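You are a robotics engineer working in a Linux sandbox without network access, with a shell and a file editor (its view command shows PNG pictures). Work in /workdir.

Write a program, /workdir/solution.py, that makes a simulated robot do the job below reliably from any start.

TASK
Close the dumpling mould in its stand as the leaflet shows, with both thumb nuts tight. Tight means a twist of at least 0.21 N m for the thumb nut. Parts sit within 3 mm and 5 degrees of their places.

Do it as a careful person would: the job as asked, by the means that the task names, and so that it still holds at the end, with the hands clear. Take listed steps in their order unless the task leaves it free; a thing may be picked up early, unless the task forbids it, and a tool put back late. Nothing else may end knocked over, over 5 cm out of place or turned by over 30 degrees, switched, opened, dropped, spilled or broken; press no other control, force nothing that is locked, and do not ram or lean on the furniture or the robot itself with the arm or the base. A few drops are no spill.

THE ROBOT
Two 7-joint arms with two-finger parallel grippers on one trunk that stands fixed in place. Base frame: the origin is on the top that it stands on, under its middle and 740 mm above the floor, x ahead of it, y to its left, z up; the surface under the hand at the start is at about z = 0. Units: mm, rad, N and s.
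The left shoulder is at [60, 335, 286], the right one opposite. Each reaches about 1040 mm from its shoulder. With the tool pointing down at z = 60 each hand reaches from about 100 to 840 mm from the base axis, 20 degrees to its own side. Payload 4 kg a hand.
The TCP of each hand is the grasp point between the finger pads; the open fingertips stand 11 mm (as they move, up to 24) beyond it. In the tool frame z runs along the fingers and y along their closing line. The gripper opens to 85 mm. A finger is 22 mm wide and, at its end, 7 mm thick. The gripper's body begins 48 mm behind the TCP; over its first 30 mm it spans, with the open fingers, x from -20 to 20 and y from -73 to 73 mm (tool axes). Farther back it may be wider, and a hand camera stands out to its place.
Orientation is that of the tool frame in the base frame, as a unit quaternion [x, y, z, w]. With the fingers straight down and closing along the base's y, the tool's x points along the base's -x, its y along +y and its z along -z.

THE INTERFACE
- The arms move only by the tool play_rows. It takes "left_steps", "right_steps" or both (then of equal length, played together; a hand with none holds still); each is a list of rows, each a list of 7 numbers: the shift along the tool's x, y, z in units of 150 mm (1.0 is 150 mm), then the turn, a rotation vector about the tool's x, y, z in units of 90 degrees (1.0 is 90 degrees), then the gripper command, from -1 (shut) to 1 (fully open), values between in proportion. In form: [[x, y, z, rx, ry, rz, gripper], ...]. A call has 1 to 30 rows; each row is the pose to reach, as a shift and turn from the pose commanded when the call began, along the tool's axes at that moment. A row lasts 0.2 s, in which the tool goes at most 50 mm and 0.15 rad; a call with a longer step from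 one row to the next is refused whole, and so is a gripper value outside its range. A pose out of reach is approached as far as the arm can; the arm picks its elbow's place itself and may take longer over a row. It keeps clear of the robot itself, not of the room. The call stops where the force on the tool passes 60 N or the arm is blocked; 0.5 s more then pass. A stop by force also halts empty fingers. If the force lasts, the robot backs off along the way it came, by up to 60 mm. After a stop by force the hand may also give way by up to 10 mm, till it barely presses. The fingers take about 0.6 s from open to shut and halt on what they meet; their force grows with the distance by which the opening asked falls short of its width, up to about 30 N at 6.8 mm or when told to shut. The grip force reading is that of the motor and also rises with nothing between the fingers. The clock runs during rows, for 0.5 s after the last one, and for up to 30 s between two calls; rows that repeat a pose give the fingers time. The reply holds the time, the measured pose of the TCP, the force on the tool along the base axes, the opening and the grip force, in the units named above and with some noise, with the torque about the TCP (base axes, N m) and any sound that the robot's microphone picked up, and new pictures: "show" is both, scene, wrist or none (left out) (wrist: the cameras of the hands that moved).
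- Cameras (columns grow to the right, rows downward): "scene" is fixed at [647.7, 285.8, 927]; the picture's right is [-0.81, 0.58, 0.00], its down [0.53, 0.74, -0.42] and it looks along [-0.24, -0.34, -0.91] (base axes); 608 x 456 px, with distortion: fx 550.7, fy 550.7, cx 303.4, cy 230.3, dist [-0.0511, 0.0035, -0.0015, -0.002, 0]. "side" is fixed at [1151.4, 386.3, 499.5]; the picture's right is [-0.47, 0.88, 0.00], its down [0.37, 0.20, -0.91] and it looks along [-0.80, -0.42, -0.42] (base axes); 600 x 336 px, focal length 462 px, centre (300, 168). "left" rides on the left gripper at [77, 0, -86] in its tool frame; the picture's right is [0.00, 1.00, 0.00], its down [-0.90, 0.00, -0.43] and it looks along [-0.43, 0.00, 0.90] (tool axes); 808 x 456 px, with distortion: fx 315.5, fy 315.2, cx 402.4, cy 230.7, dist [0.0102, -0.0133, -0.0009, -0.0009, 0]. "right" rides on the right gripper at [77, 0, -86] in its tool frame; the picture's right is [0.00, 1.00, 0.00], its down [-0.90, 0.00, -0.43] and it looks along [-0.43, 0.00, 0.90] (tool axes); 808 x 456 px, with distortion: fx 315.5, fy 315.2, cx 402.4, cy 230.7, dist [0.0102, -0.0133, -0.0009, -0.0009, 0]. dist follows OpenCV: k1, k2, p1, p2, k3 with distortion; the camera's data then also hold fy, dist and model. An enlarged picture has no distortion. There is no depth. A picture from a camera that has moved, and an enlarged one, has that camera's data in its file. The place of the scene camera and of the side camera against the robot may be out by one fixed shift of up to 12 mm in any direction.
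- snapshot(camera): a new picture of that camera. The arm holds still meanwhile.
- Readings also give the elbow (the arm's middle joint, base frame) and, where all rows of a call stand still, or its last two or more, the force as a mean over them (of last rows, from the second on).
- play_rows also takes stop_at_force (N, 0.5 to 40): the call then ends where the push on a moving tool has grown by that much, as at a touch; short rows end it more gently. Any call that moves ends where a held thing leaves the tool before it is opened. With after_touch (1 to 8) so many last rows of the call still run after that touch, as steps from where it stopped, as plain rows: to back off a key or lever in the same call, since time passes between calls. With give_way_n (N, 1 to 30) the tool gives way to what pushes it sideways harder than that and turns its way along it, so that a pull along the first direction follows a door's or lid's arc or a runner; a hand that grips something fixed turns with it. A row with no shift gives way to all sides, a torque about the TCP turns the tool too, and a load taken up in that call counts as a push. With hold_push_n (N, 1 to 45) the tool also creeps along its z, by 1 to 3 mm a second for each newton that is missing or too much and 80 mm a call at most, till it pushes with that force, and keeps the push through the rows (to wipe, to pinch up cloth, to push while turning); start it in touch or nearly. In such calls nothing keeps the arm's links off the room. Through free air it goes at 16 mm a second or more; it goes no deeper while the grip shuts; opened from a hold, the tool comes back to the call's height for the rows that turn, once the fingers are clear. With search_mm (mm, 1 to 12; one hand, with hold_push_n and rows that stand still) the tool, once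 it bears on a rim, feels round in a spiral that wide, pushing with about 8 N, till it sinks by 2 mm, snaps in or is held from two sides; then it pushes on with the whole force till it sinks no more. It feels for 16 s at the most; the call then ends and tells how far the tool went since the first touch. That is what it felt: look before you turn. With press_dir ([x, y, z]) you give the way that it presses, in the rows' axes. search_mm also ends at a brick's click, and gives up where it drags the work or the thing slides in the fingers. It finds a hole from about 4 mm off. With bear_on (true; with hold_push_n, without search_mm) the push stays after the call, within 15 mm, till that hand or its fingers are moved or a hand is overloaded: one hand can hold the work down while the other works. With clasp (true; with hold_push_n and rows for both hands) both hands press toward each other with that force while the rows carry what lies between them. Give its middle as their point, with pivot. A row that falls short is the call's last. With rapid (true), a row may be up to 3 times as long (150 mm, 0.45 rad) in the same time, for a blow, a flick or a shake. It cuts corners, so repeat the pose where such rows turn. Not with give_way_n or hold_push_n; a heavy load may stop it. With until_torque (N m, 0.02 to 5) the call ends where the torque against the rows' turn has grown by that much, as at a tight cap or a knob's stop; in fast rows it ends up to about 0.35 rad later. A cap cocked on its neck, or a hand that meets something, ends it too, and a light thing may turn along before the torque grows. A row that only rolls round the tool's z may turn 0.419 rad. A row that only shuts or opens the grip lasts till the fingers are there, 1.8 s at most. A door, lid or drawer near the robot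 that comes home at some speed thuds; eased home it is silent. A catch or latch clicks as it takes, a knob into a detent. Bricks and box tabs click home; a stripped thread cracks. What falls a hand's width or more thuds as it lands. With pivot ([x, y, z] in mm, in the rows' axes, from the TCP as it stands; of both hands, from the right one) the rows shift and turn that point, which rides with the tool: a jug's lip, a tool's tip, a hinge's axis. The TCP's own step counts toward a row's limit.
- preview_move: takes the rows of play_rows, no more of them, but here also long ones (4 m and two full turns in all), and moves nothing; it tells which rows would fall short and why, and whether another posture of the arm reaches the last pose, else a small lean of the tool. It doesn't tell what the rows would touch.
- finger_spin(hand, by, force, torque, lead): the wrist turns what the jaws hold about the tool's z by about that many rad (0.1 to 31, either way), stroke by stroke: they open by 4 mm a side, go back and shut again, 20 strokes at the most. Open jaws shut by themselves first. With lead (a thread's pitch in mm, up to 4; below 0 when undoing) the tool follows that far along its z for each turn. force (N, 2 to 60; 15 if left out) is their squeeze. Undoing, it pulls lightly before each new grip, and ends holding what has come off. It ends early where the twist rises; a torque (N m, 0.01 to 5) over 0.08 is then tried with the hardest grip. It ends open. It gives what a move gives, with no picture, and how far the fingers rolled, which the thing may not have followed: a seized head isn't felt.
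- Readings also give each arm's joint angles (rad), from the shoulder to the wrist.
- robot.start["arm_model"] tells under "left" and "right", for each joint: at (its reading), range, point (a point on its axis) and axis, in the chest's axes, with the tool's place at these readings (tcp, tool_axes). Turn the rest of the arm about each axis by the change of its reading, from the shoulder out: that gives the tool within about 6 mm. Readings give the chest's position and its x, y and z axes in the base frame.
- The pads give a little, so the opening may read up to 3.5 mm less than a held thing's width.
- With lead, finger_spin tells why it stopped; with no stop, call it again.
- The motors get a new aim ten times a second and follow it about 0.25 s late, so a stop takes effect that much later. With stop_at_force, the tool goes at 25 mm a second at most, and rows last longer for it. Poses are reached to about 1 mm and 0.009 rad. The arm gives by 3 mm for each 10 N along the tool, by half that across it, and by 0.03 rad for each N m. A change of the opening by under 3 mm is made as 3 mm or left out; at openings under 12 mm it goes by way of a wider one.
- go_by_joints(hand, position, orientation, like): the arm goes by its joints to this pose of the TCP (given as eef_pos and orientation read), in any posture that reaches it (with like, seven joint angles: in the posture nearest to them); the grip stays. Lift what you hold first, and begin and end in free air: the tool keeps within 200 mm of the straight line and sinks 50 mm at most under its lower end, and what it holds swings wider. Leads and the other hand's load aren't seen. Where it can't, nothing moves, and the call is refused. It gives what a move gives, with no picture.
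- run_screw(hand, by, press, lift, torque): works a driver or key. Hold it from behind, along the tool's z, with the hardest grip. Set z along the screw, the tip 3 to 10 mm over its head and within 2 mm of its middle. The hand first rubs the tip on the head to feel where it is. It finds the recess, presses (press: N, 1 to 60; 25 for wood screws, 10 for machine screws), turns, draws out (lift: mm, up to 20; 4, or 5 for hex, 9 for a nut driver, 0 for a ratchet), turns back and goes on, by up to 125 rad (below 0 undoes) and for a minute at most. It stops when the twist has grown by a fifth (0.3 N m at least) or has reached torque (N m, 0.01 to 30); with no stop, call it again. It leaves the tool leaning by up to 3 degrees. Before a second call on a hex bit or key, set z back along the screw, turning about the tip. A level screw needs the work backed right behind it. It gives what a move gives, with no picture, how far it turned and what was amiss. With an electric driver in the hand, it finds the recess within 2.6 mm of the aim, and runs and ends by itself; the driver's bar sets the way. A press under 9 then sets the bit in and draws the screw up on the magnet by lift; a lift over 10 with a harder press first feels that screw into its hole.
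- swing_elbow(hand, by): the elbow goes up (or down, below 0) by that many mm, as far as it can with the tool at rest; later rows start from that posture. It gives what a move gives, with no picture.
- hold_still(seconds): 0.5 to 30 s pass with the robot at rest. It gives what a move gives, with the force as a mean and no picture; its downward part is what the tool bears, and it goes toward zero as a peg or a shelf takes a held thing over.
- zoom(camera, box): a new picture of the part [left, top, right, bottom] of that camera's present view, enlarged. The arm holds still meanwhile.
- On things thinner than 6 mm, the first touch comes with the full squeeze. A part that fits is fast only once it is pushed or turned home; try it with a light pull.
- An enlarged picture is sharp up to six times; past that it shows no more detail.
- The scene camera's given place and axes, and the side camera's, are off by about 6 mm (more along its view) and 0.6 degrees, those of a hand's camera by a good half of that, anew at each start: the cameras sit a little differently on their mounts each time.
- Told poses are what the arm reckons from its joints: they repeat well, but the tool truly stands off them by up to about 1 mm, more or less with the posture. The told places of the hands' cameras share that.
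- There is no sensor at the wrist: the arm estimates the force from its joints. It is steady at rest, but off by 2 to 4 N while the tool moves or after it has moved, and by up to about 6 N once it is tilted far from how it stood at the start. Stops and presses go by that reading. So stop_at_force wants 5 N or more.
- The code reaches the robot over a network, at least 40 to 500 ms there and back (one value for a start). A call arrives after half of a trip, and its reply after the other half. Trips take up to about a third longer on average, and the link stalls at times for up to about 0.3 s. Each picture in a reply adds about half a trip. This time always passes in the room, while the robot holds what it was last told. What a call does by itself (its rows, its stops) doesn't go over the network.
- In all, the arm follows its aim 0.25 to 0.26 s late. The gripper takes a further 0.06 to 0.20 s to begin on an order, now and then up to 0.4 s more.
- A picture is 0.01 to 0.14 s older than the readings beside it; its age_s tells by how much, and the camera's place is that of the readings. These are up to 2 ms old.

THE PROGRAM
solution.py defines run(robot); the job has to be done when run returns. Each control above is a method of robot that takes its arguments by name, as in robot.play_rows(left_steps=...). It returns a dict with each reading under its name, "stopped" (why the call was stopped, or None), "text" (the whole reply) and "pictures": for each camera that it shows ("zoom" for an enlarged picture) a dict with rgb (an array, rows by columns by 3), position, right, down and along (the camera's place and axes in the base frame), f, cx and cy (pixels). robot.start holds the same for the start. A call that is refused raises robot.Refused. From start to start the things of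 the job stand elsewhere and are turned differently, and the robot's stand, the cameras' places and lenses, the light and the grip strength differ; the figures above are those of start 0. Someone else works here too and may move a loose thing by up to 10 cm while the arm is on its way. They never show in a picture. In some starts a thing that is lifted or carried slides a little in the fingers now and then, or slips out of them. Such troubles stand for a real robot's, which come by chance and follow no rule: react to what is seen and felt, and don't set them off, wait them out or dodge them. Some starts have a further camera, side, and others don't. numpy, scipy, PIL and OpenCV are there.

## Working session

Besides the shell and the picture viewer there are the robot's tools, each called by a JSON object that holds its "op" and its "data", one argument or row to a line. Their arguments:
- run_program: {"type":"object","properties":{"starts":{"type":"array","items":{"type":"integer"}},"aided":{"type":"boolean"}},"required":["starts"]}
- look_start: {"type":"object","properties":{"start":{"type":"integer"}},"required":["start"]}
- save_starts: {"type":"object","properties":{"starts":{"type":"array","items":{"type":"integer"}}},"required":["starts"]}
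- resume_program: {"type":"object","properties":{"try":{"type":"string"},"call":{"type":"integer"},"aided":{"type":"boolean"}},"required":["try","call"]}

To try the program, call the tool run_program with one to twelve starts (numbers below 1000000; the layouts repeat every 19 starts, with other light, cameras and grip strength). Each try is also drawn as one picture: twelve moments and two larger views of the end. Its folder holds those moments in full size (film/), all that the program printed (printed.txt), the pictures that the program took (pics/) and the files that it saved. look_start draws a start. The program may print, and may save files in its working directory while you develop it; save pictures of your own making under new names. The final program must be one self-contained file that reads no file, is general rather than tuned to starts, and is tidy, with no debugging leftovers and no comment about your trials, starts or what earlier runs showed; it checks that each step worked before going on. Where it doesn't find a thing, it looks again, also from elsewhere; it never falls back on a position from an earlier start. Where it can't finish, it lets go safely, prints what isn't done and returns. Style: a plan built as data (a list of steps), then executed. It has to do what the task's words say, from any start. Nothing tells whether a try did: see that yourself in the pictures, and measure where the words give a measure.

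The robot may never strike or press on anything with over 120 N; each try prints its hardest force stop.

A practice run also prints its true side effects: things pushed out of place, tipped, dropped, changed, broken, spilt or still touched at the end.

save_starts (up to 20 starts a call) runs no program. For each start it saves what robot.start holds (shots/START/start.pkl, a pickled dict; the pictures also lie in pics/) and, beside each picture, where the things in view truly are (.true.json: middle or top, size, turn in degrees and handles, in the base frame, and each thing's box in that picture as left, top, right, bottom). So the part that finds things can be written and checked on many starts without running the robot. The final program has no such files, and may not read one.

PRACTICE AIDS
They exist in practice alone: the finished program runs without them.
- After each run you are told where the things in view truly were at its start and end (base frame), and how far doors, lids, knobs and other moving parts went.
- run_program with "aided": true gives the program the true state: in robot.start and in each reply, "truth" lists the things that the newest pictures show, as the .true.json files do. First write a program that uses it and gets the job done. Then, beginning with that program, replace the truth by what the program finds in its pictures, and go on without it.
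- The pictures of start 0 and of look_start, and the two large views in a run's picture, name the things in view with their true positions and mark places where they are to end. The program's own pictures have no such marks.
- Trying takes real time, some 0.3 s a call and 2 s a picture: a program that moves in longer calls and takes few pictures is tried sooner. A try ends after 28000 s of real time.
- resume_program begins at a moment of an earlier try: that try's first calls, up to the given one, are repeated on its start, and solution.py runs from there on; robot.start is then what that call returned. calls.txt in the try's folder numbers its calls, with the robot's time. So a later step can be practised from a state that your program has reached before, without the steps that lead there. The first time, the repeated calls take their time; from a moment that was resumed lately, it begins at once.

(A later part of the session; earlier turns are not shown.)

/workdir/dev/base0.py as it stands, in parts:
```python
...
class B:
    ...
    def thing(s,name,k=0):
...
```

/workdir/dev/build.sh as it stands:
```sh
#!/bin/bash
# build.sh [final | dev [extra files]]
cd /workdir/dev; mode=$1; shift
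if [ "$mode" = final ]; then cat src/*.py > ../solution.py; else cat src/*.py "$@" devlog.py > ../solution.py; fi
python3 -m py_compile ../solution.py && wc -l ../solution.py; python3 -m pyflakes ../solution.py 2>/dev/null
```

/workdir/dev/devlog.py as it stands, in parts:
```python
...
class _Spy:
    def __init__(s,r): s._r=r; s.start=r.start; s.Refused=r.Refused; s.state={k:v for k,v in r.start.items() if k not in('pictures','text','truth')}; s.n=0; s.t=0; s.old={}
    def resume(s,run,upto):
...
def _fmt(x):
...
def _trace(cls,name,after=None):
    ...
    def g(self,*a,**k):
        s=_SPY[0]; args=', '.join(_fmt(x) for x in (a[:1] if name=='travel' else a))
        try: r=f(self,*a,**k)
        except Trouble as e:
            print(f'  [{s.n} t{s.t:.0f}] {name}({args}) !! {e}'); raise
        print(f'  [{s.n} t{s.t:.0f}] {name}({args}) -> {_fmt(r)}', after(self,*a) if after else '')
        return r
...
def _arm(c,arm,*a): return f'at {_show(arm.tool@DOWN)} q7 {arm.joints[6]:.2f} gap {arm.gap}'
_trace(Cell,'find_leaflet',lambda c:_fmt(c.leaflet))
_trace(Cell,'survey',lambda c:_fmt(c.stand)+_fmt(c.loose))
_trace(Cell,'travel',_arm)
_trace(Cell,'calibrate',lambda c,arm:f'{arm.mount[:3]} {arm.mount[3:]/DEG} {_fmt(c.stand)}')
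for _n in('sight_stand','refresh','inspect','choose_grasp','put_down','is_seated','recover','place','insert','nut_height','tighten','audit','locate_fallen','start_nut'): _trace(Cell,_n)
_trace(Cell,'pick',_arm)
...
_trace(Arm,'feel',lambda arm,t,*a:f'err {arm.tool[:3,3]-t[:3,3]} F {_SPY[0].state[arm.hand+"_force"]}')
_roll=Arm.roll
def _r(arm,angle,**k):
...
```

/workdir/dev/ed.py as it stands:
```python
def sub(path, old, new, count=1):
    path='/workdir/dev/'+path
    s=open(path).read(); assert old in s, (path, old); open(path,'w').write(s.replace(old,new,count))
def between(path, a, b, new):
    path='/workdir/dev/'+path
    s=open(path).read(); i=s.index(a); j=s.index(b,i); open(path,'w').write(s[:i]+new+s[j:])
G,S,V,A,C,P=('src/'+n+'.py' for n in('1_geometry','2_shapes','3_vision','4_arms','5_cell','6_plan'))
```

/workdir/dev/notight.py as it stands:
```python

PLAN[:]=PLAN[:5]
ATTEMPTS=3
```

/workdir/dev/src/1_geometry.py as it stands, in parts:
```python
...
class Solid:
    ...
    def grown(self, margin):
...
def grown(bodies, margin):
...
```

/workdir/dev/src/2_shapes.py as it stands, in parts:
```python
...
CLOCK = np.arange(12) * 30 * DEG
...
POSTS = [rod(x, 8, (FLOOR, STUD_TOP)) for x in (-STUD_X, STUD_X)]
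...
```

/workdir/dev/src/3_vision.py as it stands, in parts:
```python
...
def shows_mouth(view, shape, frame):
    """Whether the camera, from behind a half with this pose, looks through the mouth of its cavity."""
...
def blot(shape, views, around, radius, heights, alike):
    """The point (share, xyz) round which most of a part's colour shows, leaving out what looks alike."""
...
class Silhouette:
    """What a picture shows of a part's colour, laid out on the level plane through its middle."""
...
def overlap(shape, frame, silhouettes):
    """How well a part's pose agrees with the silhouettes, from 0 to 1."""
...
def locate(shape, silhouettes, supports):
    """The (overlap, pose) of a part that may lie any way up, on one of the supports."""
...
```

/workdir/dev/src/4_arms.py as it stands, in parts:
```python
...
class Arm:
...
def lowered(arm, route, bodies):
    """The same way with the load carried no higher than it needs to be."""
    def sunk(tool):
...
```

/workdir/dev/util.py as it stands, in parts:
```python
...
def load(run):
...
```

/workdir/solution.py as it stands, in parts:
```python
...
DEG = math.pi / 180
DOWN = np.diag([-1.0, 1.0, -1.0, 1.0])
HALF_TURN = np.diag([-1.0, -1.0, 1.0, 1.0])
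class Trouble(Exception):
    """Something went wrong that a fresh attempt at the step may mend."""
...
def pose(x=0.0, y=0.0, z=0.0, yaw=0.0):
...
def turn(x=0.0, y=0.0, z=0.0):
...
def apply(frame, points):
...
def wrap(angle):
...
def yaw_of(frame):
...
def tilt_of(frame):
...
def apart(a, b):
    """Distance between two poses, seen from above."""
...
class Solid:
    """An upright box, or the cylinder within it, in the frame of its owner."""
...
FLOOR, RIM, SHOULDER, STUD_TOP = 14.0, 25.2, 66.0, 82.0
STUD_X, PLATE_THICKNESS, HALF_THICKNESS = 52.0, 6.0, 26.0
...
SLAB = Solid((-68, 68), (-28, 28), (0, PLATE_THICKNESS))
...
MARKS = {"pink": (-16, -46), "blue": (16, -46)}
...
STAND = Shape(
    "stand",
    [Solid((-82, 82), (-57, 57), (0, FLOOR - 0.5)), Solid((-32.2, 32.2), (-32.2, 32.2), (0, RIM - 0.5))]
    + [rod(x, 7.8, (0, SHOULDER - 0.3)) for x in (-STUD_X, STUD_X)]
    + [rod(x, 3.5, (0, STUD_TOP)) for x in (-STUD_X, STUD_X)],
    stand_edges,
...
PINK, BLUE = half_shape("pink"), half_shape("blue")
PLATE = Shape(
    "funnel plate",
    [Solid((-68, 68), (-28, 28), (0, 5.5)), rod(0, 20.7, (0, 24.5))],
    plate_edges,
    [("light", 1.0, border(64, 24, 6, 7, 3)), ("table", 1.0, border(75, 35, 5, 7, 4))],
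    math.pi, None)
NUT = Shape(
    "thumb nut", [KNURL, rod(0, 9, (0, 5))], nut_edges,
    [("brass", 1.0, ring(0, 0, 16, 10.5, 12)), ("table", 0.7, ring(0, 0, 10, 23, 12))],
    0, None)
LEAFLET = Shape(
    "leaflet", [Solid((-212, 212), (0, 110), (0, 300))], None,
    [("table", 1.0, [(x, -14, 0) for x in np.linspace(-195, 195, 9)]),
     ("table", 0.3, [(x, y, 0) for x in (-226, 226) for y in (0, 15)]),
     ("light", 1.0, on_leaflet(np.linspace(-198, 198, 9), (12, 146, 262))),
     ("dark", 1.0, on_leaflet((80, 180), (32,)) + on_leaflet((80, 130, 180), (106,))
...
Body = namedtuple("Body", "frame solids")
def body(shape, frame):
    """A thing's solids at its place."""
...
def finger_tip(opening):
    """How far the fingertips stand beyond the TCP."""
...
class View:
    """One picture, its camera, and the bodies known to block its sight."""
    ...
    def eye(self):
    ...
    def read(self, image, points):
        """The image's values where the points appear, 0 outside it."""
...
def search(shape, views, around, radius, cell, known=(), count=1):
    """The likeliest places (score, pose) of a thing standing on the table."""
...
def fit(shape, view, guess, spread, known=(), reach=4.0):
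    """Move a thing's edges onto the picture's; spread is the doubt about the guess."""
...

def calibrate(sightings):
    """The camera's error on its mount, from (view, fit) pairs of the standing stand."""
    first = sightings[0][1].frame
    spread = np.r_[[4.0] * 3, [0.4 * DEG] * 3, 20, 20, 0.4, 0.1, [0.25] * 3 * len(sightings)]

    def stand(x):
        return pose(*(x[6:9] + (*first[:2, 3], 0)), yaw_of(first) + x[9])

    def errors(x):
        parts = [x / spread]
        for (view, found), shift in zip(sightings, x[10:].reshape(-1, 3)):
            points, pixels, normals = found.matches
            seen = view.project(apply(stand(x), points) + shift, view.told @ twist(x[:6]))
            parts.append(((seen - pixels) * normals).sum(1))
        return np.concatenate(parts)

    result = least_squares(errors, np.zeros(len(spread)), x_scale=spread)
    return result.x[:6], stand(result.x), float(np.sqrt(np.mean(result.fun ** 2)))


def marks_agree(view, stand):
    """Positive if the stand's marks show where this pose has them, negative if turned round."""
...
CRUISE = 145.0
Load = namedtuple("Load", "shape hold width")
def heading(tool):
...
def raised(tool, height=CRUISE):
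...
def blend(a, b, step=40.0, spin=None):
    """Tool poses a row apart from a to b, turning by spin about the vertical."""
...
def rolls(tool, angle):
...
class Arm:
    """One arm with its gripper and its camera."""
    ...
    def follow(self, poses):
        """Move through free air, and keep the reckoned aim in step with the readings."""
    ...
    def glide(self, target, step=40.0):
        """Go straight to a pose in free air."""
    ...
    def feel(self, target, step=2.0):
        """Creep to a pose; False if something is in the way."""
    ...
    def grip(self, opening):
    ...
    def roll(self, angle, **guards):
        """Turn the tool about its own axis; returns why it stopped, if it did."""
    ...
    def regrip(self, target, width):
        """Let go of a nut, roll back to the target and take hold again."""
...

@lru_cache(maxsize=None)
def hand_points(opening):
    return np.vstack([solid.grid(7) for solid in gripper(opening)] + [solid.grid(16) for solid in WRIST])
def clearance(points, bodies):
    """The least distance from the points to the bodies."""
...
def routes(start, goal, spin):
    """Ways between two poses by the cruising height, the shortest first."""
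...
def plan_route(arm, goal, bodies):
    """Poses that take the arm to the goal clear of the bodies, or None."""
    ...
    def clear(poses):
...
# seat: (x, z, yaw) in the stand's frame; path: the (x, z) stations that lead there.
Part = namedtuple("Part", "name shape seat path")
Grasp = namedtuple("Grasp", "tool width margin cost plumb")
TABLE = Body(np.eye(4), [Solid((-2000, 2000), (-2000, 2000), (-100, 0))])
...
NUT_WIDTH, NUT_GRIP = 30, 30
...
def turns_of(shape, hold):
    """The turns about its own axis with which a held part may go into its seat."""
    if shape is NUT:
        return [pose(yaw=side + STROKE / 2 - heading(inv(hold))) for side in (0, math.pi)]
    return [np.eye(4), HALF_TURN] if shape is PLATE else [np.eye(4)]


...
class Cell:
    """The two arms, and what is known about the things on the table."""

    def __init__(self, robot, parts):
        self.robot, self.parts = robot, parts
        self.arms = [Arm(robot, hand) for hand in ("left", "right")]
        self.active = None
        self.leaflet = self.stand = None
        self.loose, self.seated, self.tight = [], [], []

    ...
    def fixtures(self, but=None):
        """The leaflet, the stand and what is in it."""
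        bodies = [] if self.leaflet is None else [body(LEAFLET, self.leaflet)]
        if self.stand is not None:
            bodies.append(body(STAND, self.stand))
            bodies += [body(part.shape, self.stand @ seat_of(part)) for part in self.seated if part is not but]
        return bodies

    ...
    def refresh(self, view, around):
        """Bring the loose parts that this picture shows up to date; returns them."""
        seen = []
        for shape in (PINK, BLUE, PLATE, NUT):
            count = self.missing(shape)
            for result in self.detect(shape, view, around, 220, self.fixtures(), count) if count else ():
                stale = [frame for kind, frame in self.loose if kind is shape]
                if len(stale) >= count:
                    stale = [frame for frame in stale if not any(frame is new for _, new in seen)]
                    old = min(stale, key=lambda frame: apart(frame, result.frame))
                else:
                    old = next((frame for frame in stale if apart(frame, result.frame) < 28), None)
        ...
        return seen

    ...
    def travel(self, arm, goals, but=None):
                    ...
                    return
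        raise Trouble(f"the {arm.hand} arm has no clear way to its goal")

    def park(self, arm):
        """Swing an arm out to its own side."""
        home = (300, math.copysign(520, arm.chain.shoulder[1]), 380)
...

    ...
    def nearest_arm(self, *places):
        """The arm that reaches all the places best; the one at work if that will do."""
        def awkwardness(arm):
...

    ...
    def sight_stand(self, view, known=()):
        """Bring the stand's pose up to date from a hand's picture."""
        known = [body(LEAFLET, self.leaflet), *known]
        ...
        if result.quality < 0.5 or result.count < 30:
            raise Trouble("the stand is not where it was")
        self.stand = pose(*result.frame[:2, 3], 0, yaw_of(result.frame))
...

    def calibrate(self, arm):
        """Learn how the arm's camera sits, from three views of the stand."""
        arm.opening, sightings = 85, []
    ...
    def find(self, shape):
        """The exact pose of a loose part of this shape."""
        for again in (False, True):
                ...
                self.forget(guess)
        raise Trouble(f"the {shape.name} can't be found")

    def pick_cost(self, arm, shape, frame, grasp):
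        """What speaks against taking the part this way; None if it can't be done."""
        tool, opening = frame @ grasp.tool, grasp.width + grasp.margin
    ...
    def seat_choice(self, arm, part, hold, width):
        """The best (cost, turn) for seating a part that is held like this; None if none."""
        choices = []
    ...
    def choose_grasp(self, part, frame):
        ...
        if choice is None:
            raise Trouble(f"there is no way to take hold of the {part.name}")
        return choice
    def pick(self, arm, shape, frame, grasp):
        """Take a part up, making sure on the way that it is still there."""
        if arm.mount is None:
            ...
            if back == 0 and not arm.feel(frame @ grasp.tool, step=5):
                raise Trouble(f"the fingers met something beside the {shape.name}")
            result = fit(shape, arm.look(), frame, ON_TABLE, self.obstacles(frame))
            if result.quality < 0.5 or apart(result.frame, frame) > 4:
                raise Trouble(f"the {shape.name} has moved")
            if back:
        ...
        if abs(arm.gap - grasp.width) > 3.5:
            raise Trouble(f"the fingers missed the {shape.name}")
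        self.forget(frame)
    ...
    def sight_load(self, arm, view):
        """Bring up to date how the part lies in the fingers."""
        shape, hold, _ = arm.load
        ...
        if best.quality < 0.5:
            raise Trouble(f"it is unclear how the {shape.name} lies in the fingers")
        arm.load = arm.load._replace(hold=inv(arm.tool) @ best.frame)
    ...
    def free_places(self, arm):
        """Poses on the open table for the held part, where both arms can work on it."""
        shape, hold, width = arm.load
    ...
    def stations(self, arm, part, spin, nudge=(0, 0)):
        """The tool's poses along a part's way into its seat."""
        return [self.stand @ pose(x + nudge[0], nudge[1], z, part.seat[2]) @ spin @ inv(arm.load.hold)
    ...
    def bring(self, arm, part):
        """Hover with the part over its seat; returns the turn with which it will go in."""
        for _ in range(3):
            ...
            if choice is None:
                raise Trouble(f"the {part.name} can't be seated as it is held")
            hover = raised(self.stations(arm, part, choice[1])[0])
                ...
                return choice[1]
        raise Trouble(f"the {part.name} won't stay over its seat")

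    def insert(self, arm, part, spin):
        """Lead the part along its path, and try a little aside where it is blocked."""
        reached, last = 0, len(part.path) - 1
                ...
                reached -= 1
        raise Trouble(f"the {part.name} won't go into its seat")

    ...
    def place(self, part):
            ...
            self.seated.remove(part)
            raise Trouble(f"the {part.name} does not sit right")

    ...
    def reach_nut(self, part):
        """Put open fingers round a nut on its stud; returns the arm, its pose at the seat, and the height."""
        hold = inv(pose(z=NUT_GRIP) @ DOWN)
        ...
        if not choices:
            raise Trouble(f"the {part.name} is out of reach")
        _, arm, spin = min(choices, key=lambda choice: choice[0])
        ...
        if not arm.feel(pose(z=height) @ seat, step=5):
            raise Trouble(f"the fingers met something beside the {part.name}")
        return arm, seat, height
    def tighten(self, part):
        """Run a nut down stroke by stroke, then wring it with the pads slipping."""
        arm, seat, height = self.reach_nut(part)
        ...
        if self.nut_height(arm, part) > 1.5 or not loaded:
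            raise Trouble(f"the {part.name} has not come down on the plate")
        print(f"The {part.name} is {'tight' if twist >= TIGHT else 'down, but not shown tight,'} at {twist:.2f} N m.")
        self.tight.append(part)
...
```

```bash
cd /workdir/dev; cat > e2.py <<'EOF'
from ed import *
between(A,"def room(","def routes(",'''def cloud(tool, opening, load=None):
    """Points all over a hand and what it holds."""
    points = hand_points(round(opening))
    return apply(tool, np.vstack([points, apply(load.hold, load.shape.points)]) if load else points)


def room(tool, opening, bodies, load=None):
    """The least distance from a hand, and what it holds, to the bodies."""
    return clearance(cloud(tool, opening, load), bodies)


''')
between(A,"    def clear(poses):","    spin = wrap(heading(goal)",'''    def clear(poses):
        clouds = (cloud(tool, opening, arm.load) for tool in poses if tool[2, 3] > CRUISE - 1)
        return all(clearance(points, [thing]) > margin for points in clouds for thing, margin in margins)

    def margin_to(thing):
        at_ends = min(room(raised(tool), opening, [thing], arm.load) for tool in (arm.aim, goal))
        return min(WIDE_BERTH if thing.solids is LEAFLET.solids else 10, 0.7 * at_ends - 0.5)

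    opening = arm.gap if arm.load else arm.opening
    margins = [(thing, margin_to(thing)) for thing in bodies]
''')
between(A,"    def sunk(tool):","    level = [tool for tool in [arm.aim",'''    def sunk(tool):
        points, height = cloud(tool, arm.gap, arm.load) - (0, 0, 8), tool[2, 3]
        while points[:, 2].min() > WIDE_BERTH and clearance(points, bodies) > BERTH:
            points, height = points - (0, 0, 8), height - 8
        return height

''')
EOF
python3 e2.py
cat > src/5_cell.py <<'EOF'
# ---------------------------------------------------------------- the work cell

# seat: (x, z, yaw) in the stand's frame; path: the (x, z) stations that lead there.
Part = namedtuple("Part", "name shape seat path")
# tool: its pose in the part's frame; rest: how the part can be set down; seats: whether it can go in its seat.
Grasp = namedtuple("Grasp", "tool width margin cost rest seats")

WORK_AREA, WORK_RADIUS = (520, 40), 520
VANTAGES = [None, (380, 140), (380, -140), (620, 0)]  # the scene camera, then places for a hand to look from
PITCH, STROKE, TIGHT = 1.25, 110 * DEG, 0.21
NUT_GRIP = 30
SAG = 0.8  # share of a twist that is left in the soft pads when the reading is taken
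MOST_LEAN = 62 * DEG
ON_TABLE = np.array([6, 6, 0.3, 0.002, 0.002, 0.2])
UNCALIBRATED = ON_TABLE + (0, 0, 4, 0.006, 0.006, 0)
UNMOVED = np.array([0.7, 0.7, 0.3, 0.002, 0.002, 0.004])
NUDGES = [(0, 0), (0, 0), (0.7, 0), (0, 0.8), (0, -0.8), (-0.7, 0), (1.2, 0.6), (1.2, -0.6),
          (0, 1.5), (0, -1.5), (-1.2, 0.6), (-1.2, -0.6)]


def seat_of(part):
    x, z, yaw = part.seat
    return pose(x, 0, z, yaw)


def turns_of(shape, hold):
    """The turns about its own axis with which a held part may go into its seat."""
    if shape is NUT:
        return [pose(yaw=side + STROKE / 2 - heading(inv(hold))) for side in (0, math.pi)]
    return [np.eye(4), HALF_TURN] if shape is PLATE else [np.eye(4)]


def resting(shape, pinch, tool):
    """The most upright way (quarter turns, pose) in which a part held so can be set down, or None."""
    for quarters in (0,) if shape is PLATE else (0, 1, -1, 2):
        rest = pinch.frame @ turn(y=quarters * 90 * DEG) @ inv(pinch.frame)
        rest[:3, 3] = 0
        points = apply(rest, shape.points)
        rest[:3, 3] = -points[:, 0].mean(), -points[:, 1].mean(), -points[:, 2].min()
        if tilt_of(rest @ tool @ DOWN) < MOST_LEAN and cloud(rest @ tool, pinch.width)[:, 2].min() > 1:
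            return abs(quarters), rest
    return None


@lru_cache(maxsize=None)
def grasps(shape):
    """The ways to hold a part, the best first; leaning ones serve to reach far or to stand it up."""
    found = []
    for pinch, lean, side, short in itertools.product(shape.pinches, range(-168, 181, 12), (0, 4, -4, 7, -7), (0, 3)):
        tool = (pinch.frame @ DOWN @ turn(y=lean * DEG)
                @ pose(side, 0, pinch.reach - short - finger_tip(pinch.width)))
        way = resting(shape, pinch, tool)
        if way and (shape is not PLATE or room(tool, pinch.width, [Body(np.eye(4), [SLAB])]) > 1.5):
            cost = pinch.cost + abs(lean) / 20 + abs(side) / 4 + short / 3 + 6 * way[0]
            seats = pinch.seats and lean == side == short == 0
            found += [Grasp(tool, pinch.width, margin, cost + (margin < 18), way[1], seats) for margin in (18, 9)]
    return sorted(found, key=lambda grasp: grasp.cost)


class Cell:
    """The two arms, and what is known about the things on the table."""

    def __init__(self, robot, parts):
        self.robot, self.parts = robot, parts
        self.arms = [Arm(robot, hand) for hand in ("left", "right")]
        self.active = None
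        self.leaflet = self.stand = None
        self.vantages = itertools.cycle(VANTAGES)
        self.found, self.loose, self.seated, self.tight = [], [], [], []

    # ------------------------------------------------------------ what is where

    def contents(self, stand, but=None):
        return [body(part.shape, stand @ seat_of(part)) for part in self.seated if part is not but]

    def fixtures(self, but=None):
        """The leaflet, the stand and what is in it."""
        bodies = [body(LEAFLET, self.leaflet)]
        return bodies if self.stand is None else [*bodies, body(STAND, self.stand), *self.contents(self.stand, but)]

    def obstacles(self, but=None):
        return self.fixtures() + [body(shape, frame) for shape, frame in self.loose if frame is not but]

    def alike(self, shape, but=None):
        """What shows or mirrors a part's colour without being the part that is sought."""
        marks = [Solid((x - 13, x + 13), (y - 8, y + 8), (FLOOR - 1, FLOOR))
                 for colour, (x, y) in MARKS.items() if colour == shape.colour]
        frames = [self.stand @ seat_of(part) @ pose(z=z) for part in self.seated if part.shape is shape for z in (0, 7)]
        frames += [frame for frame in self.places(shape) if frame is not but]
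        return (grown([Body(self.stand, marks + POSTS), *(body(shape, frame) for frame in frames)], 1.5)
                + grown([body(LEAFLET, self.leaflet)], 10))

    def places(self, shape):
        return [frame for kind, frame in self.loose if kind is shape]

    def missing(self, shape):
        """How many things of this shape are neither seated nor held."""
        held = [arm.load for arm in self.arms if arm.load]
        return (sum(part.shape is shape for part in self.parts)
                - sum(thing.shape is shape for thing in self.seated + held))

    def forget(self, place):
        self.loose = [(shape, frame) for shape, frame in self.loose if frame is not place]

    def spot(self, shape, view):
        """Rough places of upright parts, from a picture taken far off."""
        places = search(shape, [view], WORK_AREA, WORK_RADIUS, 3 if shape is NUT else 5, self.fixtures(),
                        self.missing(shape))
        return [frame for score, frame in places if score > (0.15 if shape.is_half else 0.4)]

    def detect(self, shape, view, around):
        """Exact places of upright parts on the table, from a hand's picture."""
        known, count, found = self.fixtures(), self.missing(shape), []
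        for score, guess in search(shape, [view], around, 220, 2.5, known, count + 1) if count else ():
            if score > 0.3:
                guesses = [guess, guess @ HALF_TURN] if shape.is_half else [guess]
                result = best_of(fit(shape, view, guess, ON_TABLE, known, reach=5) for guess in guesses)
                if result.quality > 0.6 and result.count > 30:
                    found.append(result.frame)
        return found[:count]

    def refresh(self, view, around):
        """Bring the loose parts that this picture shows up to date; returns them."""
        seen = []
        for shape in (PINK, BLUE, PLATE, NUT):
            for frame in self.detect(shape, view, around):
                places = self.places(shape)
                stale = [old for old in places if not any(old is new for _, new in seen)]
                old = min(stale, key=lambda old: apart(old, frame), default=None)
                if old is not None and (len(places) >= self.missing(shape) or apart(old, frame) < 28):
                    self.forget(old)
                self.loose.append((shape, frame))
                seen.append(self.loose[-1])
        return seen

    # ------------------------------------------------------------ getting about

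    def reach(self, arm, goals, but=None):
        """Take the arm to the first of these poses to which there is a clear way; False if there is none."""
        if self.active not in (None, arm):
            self.park(self.active)
        bodies = self.obstacles(but)
        all_known = all(len(self.places(part.shape)) >= self.missing(part.shape) for part in self.parts)
        for goal in goals:
            if room(goal, arm.gap if arm.load else arm.opening, bodies, arm.load) > 2 and arm.strain(goal) is not None:
                route = plan_route(arm, goal, bodies)
                if route:
                    self.active = arm
                    if arm.follow(lowered(arm, route, bodies) if arm.load and all_known else route) > 1.0:
                        arm.glide(goal)
                    return True
        return False

    def travel(self, arm, goals, but=None):
        if not self.reach(arm, goals, but):
            raise Trouble(f"the {arm.hand} arm has no clear way to its goal")

    def park(self, arm):
        """Swing an arm out to its own side."""
        home = (300, math.copysign(520, arm.chain.shoulder[1]), 380)
        if norm(arm.tool[:3, 3] - home) > 20:
            (x0, y0, _), (x1, y1, _) = np.array([arm.tool[:3, 3], home]) - arm.chain.shoulder
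            yaw = heading(arm.aim) + math.atan2(y1, x1) - math.atan2(y0, x0)
            self.travel(arm, [pose(*home, yaw + k * 45 * DEG) @ DOWN for k in (0, 1, -1, 2, -2)])
        if self.active is arm:
            self.active = None

    def viewpoints(self, arm, place, yaws, aside=0.0):
        """Tool poses from which the camera looks down on a place, or from aside of it."""
        out = place[:3, 3] - arm.chain.shoulder
        axis = np.array([out[1], -out[0], 0]) / norm(out[:2])
        for lean, yaw in itertools.product(np.array([0, 12, 24, 36]) * DEG, yaws):
            yield (pose(*place[:2, 3]) @ turn(*(lean * axis)) @ pose(z=CRUISE / math.cos(lean), yaw=yaw)
                   @ DOWN @ pose(x=aside))

    def nearest_arm(self, *places):
        """The arm that reaches all the places best; the one at work if that will do."""
        def awkwardness(arm):
            spans = [norm(place[:2, 3] - arm.chain.shoulder[:2]) for place in places]
            return (sum(max(0, span - 680) + 5 * max(0, 275 - span) + 0.01 * span for span in spans)
                    + 10 * (arm is not self.active))
        return min(self.arms, key=awkwardness)

    def overview(self, vantage):
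        """A picture of the table, from the scene camera or from a hand held high over a place."""
        if vantage is None:
            for arm in sorted(self.arms, key=lambda arm: arm is not self.active):
                self.park(arm)
            return View(self.robot.snapshot(camera="scene")["pictures"]["scene"])
        arm = self.nearest_arm(pose(*vantage))
        self.travel(arm, [pose(*vantage, 350, yaw) @ DOWN for yaw in nearest_first(arm, CLOCK)])
        return arm.look()

    # ------------------------------------------------------------ the leaflet and the stand

    def find_leaflet(self):
        """Find the leaflet before the arms go anywhere, since it stands in their way."""
        for height in (0, 420):
            for arm in self.arms if height else ():
                arm.glide(raised(arm.aim, height))
            views = [View(self.robot.snapshot(camera="scene")["pictures"]["scene"])]
            views += [arm.look() for arm in self.arms]
            score, rough = search(LEAFLET, views, (480, 0), WORK_RADIUS, 12)[0]
            for chosen in (views[1:], views):
                score, frame = search(LEAFLET, chosen, rough[:2, 3], 40, 4)[0]
                if score > 0.2:
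                    return frame
        raise Trouble("the leaflet can't be found")

    def look_over(self, _):
        """Find the leaflet, the stand and the rough places of the parts; each time from elsewhere."""
        if self.leaflet is None:
            self.leaflet = self.find_leaflet()
        self.stand, self.loose = None, []
        view = self.overview(next(self.vantages))
        score, stand = search(STAND, [view], WORK_AREA, WORK_RADIUS, 5, self.fixtures())[0]
        if score < 0.4:
            raise Trouble("the stand can't be found")
        self.stand = stand
        self.loose = [(shape, frame) for shape in (PINK, BLUE, PLATE, NUT) for frame in self.spot(shape, view)]
        self.calibrate(self.nearest_arm(stand, *self.places(PINK)))
        self.found.append(STAND)

    def sight_stand(self, view, known=()):
        """Bring the stand's pose up to date from a hand's picture."""
        def attempt(guess, doubt, reach):
            return fit(STAND, view, guess, doubt, known + grown(self.contents(guess), 2), reach)

        known = [body(LEAFLET, self.leaflet), *grown(known, 2)]
        doubt = UNCALIBRATED if view.mount is None else ON_TABLE
        result = attempt(self.stand, UNMOVED, 2)
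        if view.mount is None or result.quality < 0.7:
            guess = search(STAND, [view], self.stand[:2, 3], 160, 2.5, known)[0][1]
            guesses = [self.stand, guess, guess @ HALF_TURN]
            results = [result, *(attempt(guess, doubt, 6) for guess in guesses)]
            results = [result for result in results if result.count > 30 and marks_agree(view, result.frame) > -0.5]
            if not results or best_of(results).quality < 0.55:
                raise Trouble("the stand is not where it was")
            result = max(results, key=lambda result: result.quality + 0.1 * math.cos(
                yaw_of(result.frame) - yaw_of(self.stand)))
        self.stand = pose(*result.frame[:2, 3], 0, yaw_of(result.frame))
        return result

    def calibrate(self, arm):
        """Learn how the arm's camera sits, from three views of the stand."""
        arm.opening, sightings = 85, []
        way = -arm.chain.winding * math.copysign(1, arm.joints[6])
        yaw = heading(arm.aim)
        for _ in range(3):
            self.travel(arm, self.viewpoints(arm, self.stand, [yaw, yaw + 0.5, yaw - 0.5]))
            view = arm.look()
            sightings.append((view, self.sight_stand(view)))
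            yaw = heading(arm.aim) + way * 80 * DEG
        mount, stand, misfit = calibrate(sightings)
        if misfit > 0.6 or not self.seated and sum(marks_agree(view, stand) for view, _ in sightings) < 1:
            raise Trouble("the views of the stand don't agree")
        arm.mount, self.stand = mount, stand

    # ------------------------------------------------------------ finding a loose part

    def guesses(self, shape):
        """Places to look for a part: where it was last known, then wherever an overview shows its colour."""
        if self.active and len(self.places(shape)) < self.missing(shape):
            yield pose(*self.active.tool[:2, 3])
        yield from sorted(self.places(shape), key=lambda frame: apart(frame, self.stand))
        for vantage in VANTAGES:
            view = self.overview(vantage)
            yield from self.spot(shape, view)
            share, point = blot(shape, [view], WORK_AREA, 400, [15], self.alike(shape))
            if share > 0.15:
                yield pose(*point[:2])

    def inspect(self, arm, shape, guess):
        """Look down on a place; the exact pose of a part that stands upright on the table there, or None."""
        others, side = [frame for frame in self.places(shape) if apart(frame, guess) > 25], None
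        for _ in range(4):
            yaws = yaw_of(guess) + CLOCK[::6] if shape.is_half else heading(arm.aim) + CLOCK
            if not self.reach(arm, self.viewpoints(arm, guess, nearest_first(arm, yaws) if side is None else [side])):
                break
            view = arm.look()
            seen = [frame for kind, frame in self.refresh(view, guess[:2, 3])
                    if kind is shape and all(apart(frame, other) > 20 for other in others)]
            if not seen:
                break
            frame = min(seen, key=lambda frame: apart(frame, guess))
            near, guess = apart(frame, guess) < 45, frame
            if shape.is_half:
                if apply(inv(frame), view.eye)[0] > 0:
                    frame[:] = frame @ HALF_TURN
                square = near and abs(wrap(yaw_of(frame) - heading(arm.aim))) < 35 * DEG
                side = yaw_of(frame) + math.pi if square else None
            if near and (not shape.is_half or shows_mouth(view, shape, frame)):
                return frame
        self.forget(guess)
        return None

    def study(self, arm, shape, guess):
        """Go round a place; the pose of a part that lies there in whatever way, or None."""
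        alike, known = self.alike(shape), self.obstacles()
        share, middle = blot(shape, [arm.look()], guess[:2, 3], 200, [20], alike)
        if share < 0.15:
            return None
        arm.opening, views = 70, []
        for yaw in heading(arm.aim) + CLOCK[::3]:
            if self.reach(arm, itertools.chain(*(self.viewpoints(arm, pose(*middle), yaw + CLOCK[[0, 1, -1]], aside)
                                                 for aside in (70, 20)))):
                views.append(arm.look())
        if len(views) < 2:
            return None
        middle = blot(shape, views, middle, 60, np.arange(2, 110, 4.0), alike)[1]
        score, frame = locate(shape, [Silhouette(view, shape, middle, known, alike) for view in views], [TABLE, *known])
        if score < 0.7:
            return None
        if tilt_of(frame) < 3 * DEG:
            frame = pose(*frame[:3, 3], yaw_of(frame))
        self.loose.append((shape, frame))
        return frame

    def find(self, shape):
        """The exact pose of a loose part of this shape."""
        for guess in self.guesses(shape):
            arm = self.nearest_arm(guess, self.stand)
            if arm.mount is None:
                self.calibrate(arm)
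            arm.opening = max(arm.opening, 50)
            for look in (self.inspect, self.study):
                frame = look(arm, shape, guess)
                if frame is not None:
                    return frame
        raise Trouble(f"the {shape.name} can't be found")

    # ------------------------------------------------------------ taking up and setting down

    def pick_cost(self, arm, frame, grasp):
        """What speaks against taking the part this way; None if it can't be done."""
        tool, bodies = frame @ grasp.tool, self.obstacles(frame)
        if tilt_of(tool @ DOWN) > MOST_LEAN or room(tool, grasp.width, [TABLE, *bodies]) < 1:
            return None
        way = [pose(z=up) @ tool @ pose(z=-back) for back, up in ((0, 0), (19, 0), (38, 0), (38, 25), (38, 50))]
        gap = min(room(station, grasp.width + grasp.margin, bodies) for station in way)
        strain = arm.strain(tool) if gap > 2.5 else None
        return None if strain is None else grasp.cost + strain + max(0, 12 - gap) / 5 + 1.5 * (arm is not self.active)

    def seat_choice(self, arm, part, hold, width):
        """The best (cost, turn) for seating a part that is held like this; None if none."""
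        choices, others, sweep = [], self.fixtures(but=part), STROKE / 2 * (part.shape is NUT)
        for spin in turns_of(part.shape, hold):
            tool = self.stand @ seat_of(part) @ spin @ inv(hold)
            gap = min(room(station, width + 9, others) for station in [tool, *rolls(tool, 2 * sweep)])
            strain = arm.strain(tool @ pose(yaw=sweep), sweep) if gap > 0.5 else None
            if strain is not None:
                choices.append((2 * strain + max(0, 9 - gap) / 5, spin))
        return min(choices, key=lambda choice: choice[0], default=None)

    def choose_grasp(self, part, frame):
        """The best (arm, grasp, direct); unless direct, the part has to be moved or stood up first."""
        best, choice = math.inf, None
        for grasp in grasps(part.shape):
            if grasp.cost >= best:
                break
            for arm in self.arms if grasp.seats or grasp.cost + 6 < best else ():
                cost = self.pick_cost(arm, frame, grasp)
                if cost is None or cost >= best:
                    continue
                seat = grasp.seats and self.seat_choice(arm, part, inv(grasp.tool), grasp.width)
                cost += seat[0] if seat else 6
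                if cost < best:
                    best, choice = cost, (arm, grasp, bool(seat))
        if choice is None:
            raise Trouble(f"there is no way to take hold of the {part.name}")
        return choice

    def check_unmoved(self, arm, shape, frame):
        """Make sure from close by that a part is still there; returns its pose."""
        view, known = arm.look(), self.obstacles(frame)
        if tilt_of(frame) < 1 * DEG:
            result = fit(shape, view, frame, ON_TABLE, known)
            if result.quality > 0.5 and apart(result.frame, frame) < 4:
                return result.frame
        middle = apply(frame, shape.solids[0].middle)
        if overlap(shape, frame, [Silhouette(view, shape, middle, known, self.alike(shape, frame))]) < 0.65:
            raise Trouble(f"the {shape.name} has moved")
        return frame

    def pick(self, arm, shape, frame, grasp):
        """Take a part up, making sure on the way that it is still there."""
        if arm.mount is None:
            self.calibrate(arm)
        arm.opening = grasp.width + grasp.margin
        self.travel(arm, [frame @ grasp.tool @ pose(z=-38)], but=frame)
        frame[:] = self.check_unmoved(arm, shape, frame)
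        arm.glide(frame @ grasp.tool @ pose(z=-38))
        if not arm.feel(frame @ grasp.tool, step=5):
            raise Trouble(f"the fingers met something beside the {shape.name}")
        self.check_unmoved(arm, shape, frame)
        arm.grip(0)
        if abs(arm.gap - grasp.width) > 3.5:
            raise Trouble(f"the fingers missed the {shape.name}")
        self.forget(frame)
        arm.load = Load(shape, inv(arm.tool) @ frame, grasp.width, grasp.rest)
        arm.follow(blend(arm.aim, pose(z=8) @ arm.aim @ pose(z=-19), 12))

    def sight_load(self, arm, view):
        """Bring up to date how the part lies in the fingers."""
        shape, hold = arm.load[:2]
        axes = np.abs(hold[:3, :3].T)
        doubt = np.r_[axes @ (4, 2, 4), axes @ (0.01, 0.1, 0.03)]
        slips = itertools.product((0, -12, 12), (0, 5, 10, -5), (0, -6, 6))
        results = []
        for pitch, z, x in sorted(slips, key=lambda slip: norm(np.divide(slip, (2, 1, 1)))):
            guess = arm.tool @ pose(x, 0, z + 12) @ turn(y=pitch * DEG) @ pose(z=-12) @ hold
            results.append(fit(shape, view, guess, doubt, self.fixtures()))
            if results[-1].quality > 0.75:
                break
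        result = best_of(results)
        if result.quality < 0.58:
            raise Trouble(f"it is unclear how the {shape.name} lies in the fingers")
        arm.load = arm.load._replace(hold=inv(arm.tool) @ result.frame)
        return body(shape, result.frame)

    def let_go(self, arm):
        arm.load = None
        arm.grip(min(85, arm.gap + 10))
        arm.follow(blend(arm.aim, arm.aim @ pose(z=-40), 20))

    def free_places(self, arm):
        """Poses on the open table for the held part, where both arms can work on it."""
        shape, hold, width, rest = arm.load
        now, bodies = arm.aim @ hold, self.obstacles()
        yaw = heading(arm.aim) - heading(rest @ inv(hold))
        places = [pose(x, y, 0, yaw + k * 45 * DEG) @ rest
                  for x in range(240, 570, 30) for y in range(-240, 250, 30) for k in range(8)]

        def cost(place):
            spans = [norm(place[:2, 3] - other.chain.shoulder[:2]) for other in self.arms]
            return (apart(place, now) + 60 * abs(wrap(heading(place @ inv(hold)) - heading(arm.aim)))
                    + 150 * place[0, 2] + sum(3 * max(0, span - 640) + 3 * max(0, 320 - span) for span in spans))

        places.sort(key=cost)
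        for margin, place in itertools.product((45, 20), places):
            if (clearance(apply(place, shape.points), bodies) > margin
                    and room(place @ inv(hold), width + 10, bodies) > 10):
                yield place

    def put_down(self, arm):
        """Set the held part down on a free place of the table."""
        self.travel(arm, (pose(z=30) @ place @ inv(arm.load.hold) for place in self.free_places(arm)))
        place = pose(z=-30) @ arm.aim @ arm.load.hold
        arm.feel(pose(z=-33) @ arm.aim, step=4)
        self.loose.append((arm.load.shape, place))
        self.let_go(arm)

    # ------------------------------------------------------------ assembling

    def in_seat(self, part, frame):
        """Whether a part with this pose is in its seat; a nut may stand anywhere on its stud."""
        offset = inv(self.stand @ seat_of(part)) @ frame
        askew = abs(math.sin(yaw_of(offset))) if part.shape is PLATE else abs(yaw_of(offset)) * part.shape.is_half
        return (norm(offset[:2, 3]) < 2.5 and -2.5 < offset[2, 3] < (11 if part.shape is NUT else 2.5)
                and max(askew, tilt_of(offset)) < 4 * DEG)

    def fetch(self, part):
        """Get the part into a hand that can seat it; returns the arm, or None if it is in its seat already."""
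        for _ in range(6):
            frame = self.find(part.shape)
            if self.in_seat(part, frame):
                self.forget(frame)
                return None
            arm, grasp, direct = self.choose_grasp(part, frame)
            self.pick(arm, part.shape, frame, grasp)
            if direct:
                return arm
            self.put_down(arm)
        raise Trouble(f"the {part.name} can't be brought upright within reach")

    def stations(self, arm, part, spin, nudge=(0, 0)):
        """The tool's poses along a part's way into its seat."""
        return [self.stand @ pose(x + nudge[0], nudge[1], z, part.seat[2]) @ spin @ inv(arm.load.hold)
                for x, z in part.path]

    def sight_both(self, arm):
        view = arm.look()
        self.sight_stand(view, [self.sight_load(arm, view)])

    def bring(self, arm, part):
        """Hover with the part over its seat; returns the turn with which it will go in."""
        for _ in range(3):
            choice = self.seat_choice(arm, part, arm.load.hold, arm.load.width)
            if choice is None:
                raise Trouble(f"the {part.name} can't be seated as it is held")
            hover = pose(z=12) @ self.stations(arm, part, choice[1])[0]
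            if apart(hover, arm.aim) > 12 or abs(wrap(heading(hover) - heading(arm.aim))) > 0.3:
                self.travel(arm, [hover])
            else:
                arm.glide(hover)
            self.sight_both(arm)
            if apart(self.stations(arm, part, choice[1])[0], hover) < 4:
                return choice[1]
        raise Trouble(f"the {part.name} won't stay over its seat")

    def insert(self, arm, part):
        """Lead the part along its path, and try a little aside where it is blocked."""
        spin, reached, last = self.bring(arm, part), 0, len(part.path) - 1
        for nudge in NUDGES:
            if not arm.feel(self.stations(arm, part, spin, nudge)[reached], step=4):
                raise Trouble(f"something is in the way of the {part.name}")
            self.sight_both(arm)
            stations = self.stations(arm, part, spin, nudge)
            arm.glide(stations[reached])
            while reached < last and arm.feel(stations[reached + 1]):
                reached += 1
            if reached == last:
                self.sight_load(arm, arm.look())
                if (arm.tool @ arm.load.hold)[2, 3] < part.path[-1][1] + 3.2:
                    return
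                reached -= 1
        raise Trouble(f"the {part.name} won't go into its seat")

    def confirm(self, arm, part):
        """Look down on a part that counts as seated; returns how far above its seat it stands."""
        view = arm.look()
        self.sight_stand(view)
        seat, others = self.stand @ seat_of(part), self.fixtures(but=part)
        result = best_of(fit(part.shape, view, seat @ pose(z=z), (1.2, 1.2, 3, 0.015, 0.015, 0.03), others, reach=3)
                         for z in ((0, 4, 8) if part.shape is NUT else (0,)))
        if result.quality < 0.5 or not self.in_seat(part, result.frame):
            self.seated.remove(part)
            raise Trouble(f"the {part.name} does not sit right")
        return result.frame[2, 3] - seat[2, 3]

    def place(self, part):
        """Put a part into its seat; a nut is set on its stud and given a first turn."""
        arm = self.fetch(part)
        if arm:
            self.insert(arm, part)
            if part.shape is NUT:
                arm.roll(STROKE)
            self.let_go(arm)
        self.seated.append(part)
        if arm:
            arm.glide(raised(arm.aim))
            self.confirm(arm, part)

    # ------------------------------------------------------------ tightening

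    def reach_nut(self, part):
        """Put open fingers round a nut on its stud; returns the arm, its pose at the seat, and the height."""
        hold = inv(pose(z=NUT_GRIP) @ DOWN)
        choices = [(choice[0] + (arm is not self.active), arm, choice[1]) for arm in self.arms
                   for choice in [self.seat_choice(arm, part, hold, NUT_WIDTH)] if choice]
        if not choices:
            raise Trouble(f"the {part.name} is out of reach")
        _, arm, spin = min(choices, key=lambda choice: choice[0])
        if arm.mount is None:
            self.calibrate(arm)
        arm.opening = NUT_WIDTH + 9
        self.travel(arm, [raised(self.stand @ seat_of(part) @ spin @ inv(hold))])
        height = self.confirm(arm, part)
        seat = self.stand @ seat_of(part) @ spin @ inv(hold)
        arm.glide(pose(z=height + 18) @ seat, 15)
        if not arm.feel(pose(z=height) @ seat, step=5):
            raise Trouble(f"the fingers met something beside the {part.name}")
        return arm, seat, height

    def tighten(self, part):
        """Run a nut down stroke by stroke, then wring it with the pads slipping."""
        arm, seat, height = self.reach_nut(part)
        idle, loaded, halts, twist = [], [], 0, 0.0
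        for _ in range(60):
            arm.regrip(pose(z=max(0.0, height)) @ seat, NUT_WIDTH)
            idle.append(arm.torque)
            if loaded or halts > 2 or (halts and height < 0.6) or height < -1.2:
                for _ in range(8):
                    arm.roll(8 * DEG)
                    loaded.append(arm.torque)
                twist = (np.mean(loaded) - np.mean(idle)) / SAG
                if twist < 0.5 * TIGHT:
                    loaded, halts, height = [], 0, max(height, -0.6)
                elif len(loaded) >= (16 if twist > 1.5 * TIGHT else 24 if twist > 1.1 * TIGHT else 40):
                    break
            else:
                halts = halts + 1 if arm.roll(STROKE, until_torque=0.28) else 0
                height -= PITCH * wrap(heading(seat) - heading(arm.tool)) / (2 * math.pi)
        self.let_go(arm)
        arm.glide(raised(arm.aim))
        if self.confirm(arm, part) > 1.5 or not loaded:
            raise Trouble(f"the {part.name} has not come down on the plate")
        print(f"The {part.name} is {'tight' if twist >= TIGHT else 'down, but not shown tight,'} at {twist:.2f} N m.")
        self.tight.append(part)

    # ------------------------------------------------------------ after trouble, and at the end

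    def recover(self, _):
        """Empty the hands safely and lift them; if a part had to be put back, check what it may have upset."""
        for arm in self.arms:
            if arm.load:
                arm.follow(blend(arm.aim, pose(z=min(60, max(0, CRUISE - arm.aim[2, 3]))) @ arm.aim, 15))
                self.put_down(arm)
                if self.seated and self.seated[-1].shape is not NUT:
                    self.travel(arm, self.viewpoints(arm, self.stand, nearest_first(arm, yaw_of(self.stand) + CLOCK[::6])))
                    self.confirm(arm, self.seated[-1])
            elif arm.tool[2, 3] < CRUISE - 5:
                arm.grip(max(arm.opening, min(85, arm.gap + 10)))
                arm.glide(raised(arm.aim), 20)

    def withdraw(self, _):
        """Take the hands clear; what is still held is let go where it rests."""
        for arm in sorted(self.arms, key=lambda arm: arm is not self.active):
            if arm.load:
                arm.feel(pose(z=-arm.tool[2, 3]) @ arm.aim, step=4)
                self.let_go(arm)
            if self.leaflet is not None:
                self.park(arm)


EOF
cat > src/6_plan.py <<'EOF'
# ---------------------------------------------------------------- the plan

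PINK_HALF = Part("pink half", PINK, (-13.3, FLOOR, 0),
                 [(-11, RIM + 6), (-11, RIM - 5), (-11, FLOOR + 2), (-13.7, FLOOR + 2), (-13.7, FLOOR - 1)])
BLUE_HALF = Part("blue half", BLUE, (13, FLOOR, math.pi),
                 [(14.3, SHOULDER + 6), (14.3, SHOULDER - 7), (14.3, RIM + 6), (13, RIM + 3),
                  (13, RIM - 5), (13, FLOOR - 1)])
FUNNEL_PLATE = Part("funnel plate", PLATE, (0, SHOULDER, 0),
                    [(0, STUD_TOP + 5), (0, STUD_TOP - 6), (0, SHOULDER - 1)])
NUTS = [Part(f"thumb nut by the {colour} half", NUT, (x, SHOULDER + PLATE_THICKNESS, 0),
             [(x, STUD_TOP + 5), (x, STUD_TOP - 4.2)])
        for colour, x in (("pink", -STUD_X), ("blue", STUD_X))]

PARTS = [PINK_HALF, BLUE_HALF, FUNNEL_PLATE, *NUTS]

# A step is done while its thing is in the cell's list named by record; it waits for its needs to be in place.
Step = namedtuple("Step", "task action thing record needs")

PLAN = [
    Step("find the stand", Cell.look_over, STAND, "found", []),
    Step("put the pink half in the stand", Cell.place, PINK_HALF, "seated", [STAND]),
    Step("slide the blue half down beside it", Cell.place, BLUE_HALF, "seated", [PINK_HALF]),
    Step("lay the funnel plate on", Cell.place, FUNNEL_PLATE, "seated", [PINK_HALF, BLUE_HALF]),
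    Step("start the first thumb nut", Cell.place, NUTS[0], "seated", [FUNNEL_PLATE]),
    Step("start the second thumb nut", Cell.place, NUTS[1], "seated", [FUNNEL_PLATE]),
    Step("tighten the first thumb nut", Cell.tighten, NUTS[0], "tight", [NUTS[0]]),
    Step("tighten the second thumb nut", Cell.tighten, NUTS[1], "tight", [NUTS[1]]),
]
ATTEMPTS = 8


def run(robot):
    cell = Cell(robot, PARTS)
    attempts = {step.task: 0 for step in PLAN}

    def attempt(task, action, thing=None):
        try:
            action(cell, thing)
        except (Trouble, robot.Refused) as trouble:
            print(f"Could not {task}: {trouble}.")
            return False
        return True

    def undone():
        return [step for step in PLAN if step.thing not in getattr(cell, step.record)]

    def is_ready(step):
        return attempts[step.task] < ATTEMPTS and all(need in cell.found + cell.seated for need in step.needs)

    while step := next(filter(is_ready, undone()), None):
        attempts[step.task] += 1
        if not attempt(step.task, step.action, step.thing):
            recovered = any(attempt("recover", Cell.recover) for _ in range(3))
            if not recovered:
                break
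    attempt("take the hands clear", Cell.withdraw)
    for step in undone():
        print(f"Not done: {step.task}.")
EOF
python3 - <<'EOF'
import sys; sys.path.insert(0,'/workdir/dev')
from ed import *
sub(V,'''def calibrate(sightings):''','''def best_of(fits):
    return max(fits, key=lambda result: result.quality)


def calibrate(sightings):''')
sub(A,'''@lru_cache(maxsize=None)
def hand_points''','''def nearest_first(arm, yaws):
    return sorted(yaws, key=lambda yaw: abs(wrap(yaw - heading(arm.aim))))


@lru_cache(maxsize=None)
def hand_points''')
s=open('/workdir/dev/devlog.py').read()
s=s.replace("_trace(Cell,'find_leaflet',lambda c:_fmt(c.leaflet))","_trace(Cell,'find_leaflet')")
s=s.replace("_trace(Cell,'survey',lambda c:_fmt(c.stand)+_fmt(c.loose))","_trace(Cell,'look_over',lambda c,_:_fmt(c.stand)+_fmt(c.loose))")
s=s.replace("_trace(Cell,'travel',_arm)","_trace(Cell,'reach',_arm)").replace("name=='travel'","name=='reach'")
s=s.replace("'is_seated','recover','place','insert','nut_height','tighten','audit','locate_fallen','start_nut'","'confirm','recover','place','insert','tighten','study','check_unmoved','overview','spot'")
s=s.replace("_roll=Arm.roll","""for _n in('locate','blot','best_of'):
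    def _w(f,_n=_n):
        def g(*a):
            t=_time.process_time(); r=f(*a)
            print(f'    {_n} -> {_fmt(r)} ({_time.process_time()-t:.1f}s)')
            if _n=='locate':
                tr=[d['truth'] for d in _LOG if d.get('truth')]
                if tr: print('      truth',[(x['centre'],x['yaw'],x['tilt']) for x in tr[-1] if x['name'][:4]==a[0].name[:4]],'mine',apply(r[1],a[0].solids[0].middle),'up',r[1][:3,2])
            return r
        return g
    globals()[_n]=_w(globals()[_n])
for _n in ('look_over','place','tighten','recover'):
    PLAN[:]=[s._replace(action=getattr(Cell,_n)) if s.action.__name__==_n else s for s in PLAN]
_roll=Arm.roll""")
open('/workdir/dev/devlog.py','w').write(s)
open('/workdir/dev/notight.py','w').write("\nPLAN[:]=PLAN[:6]\nATTEMPTS=5\n")
EOF
./build.sh final; cat > t_b.py <<'EOF'
import sys,time; sys.path.insert(0,'/workdir')
from solution import *
for s in (PINK,PLATE,NUT):
    t=time.time(); g=grasps(s); print(s.name,len(g),time.time()-t, sum(x.seats for x in g), np.round(g[0].tool[:3,3],1))
EOF
python3 t_b.py
```

```text
1558 ../solution.py
pink half 3472 0.3335099220275879 4 [ 0.   0.  40.2]
funnel plate 1536 0.6296060085296631 24 [ 0.   0.  32.8]
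thumb nut 6192 0.6650564670562744 24 [ 0.   0.  30.2]
```

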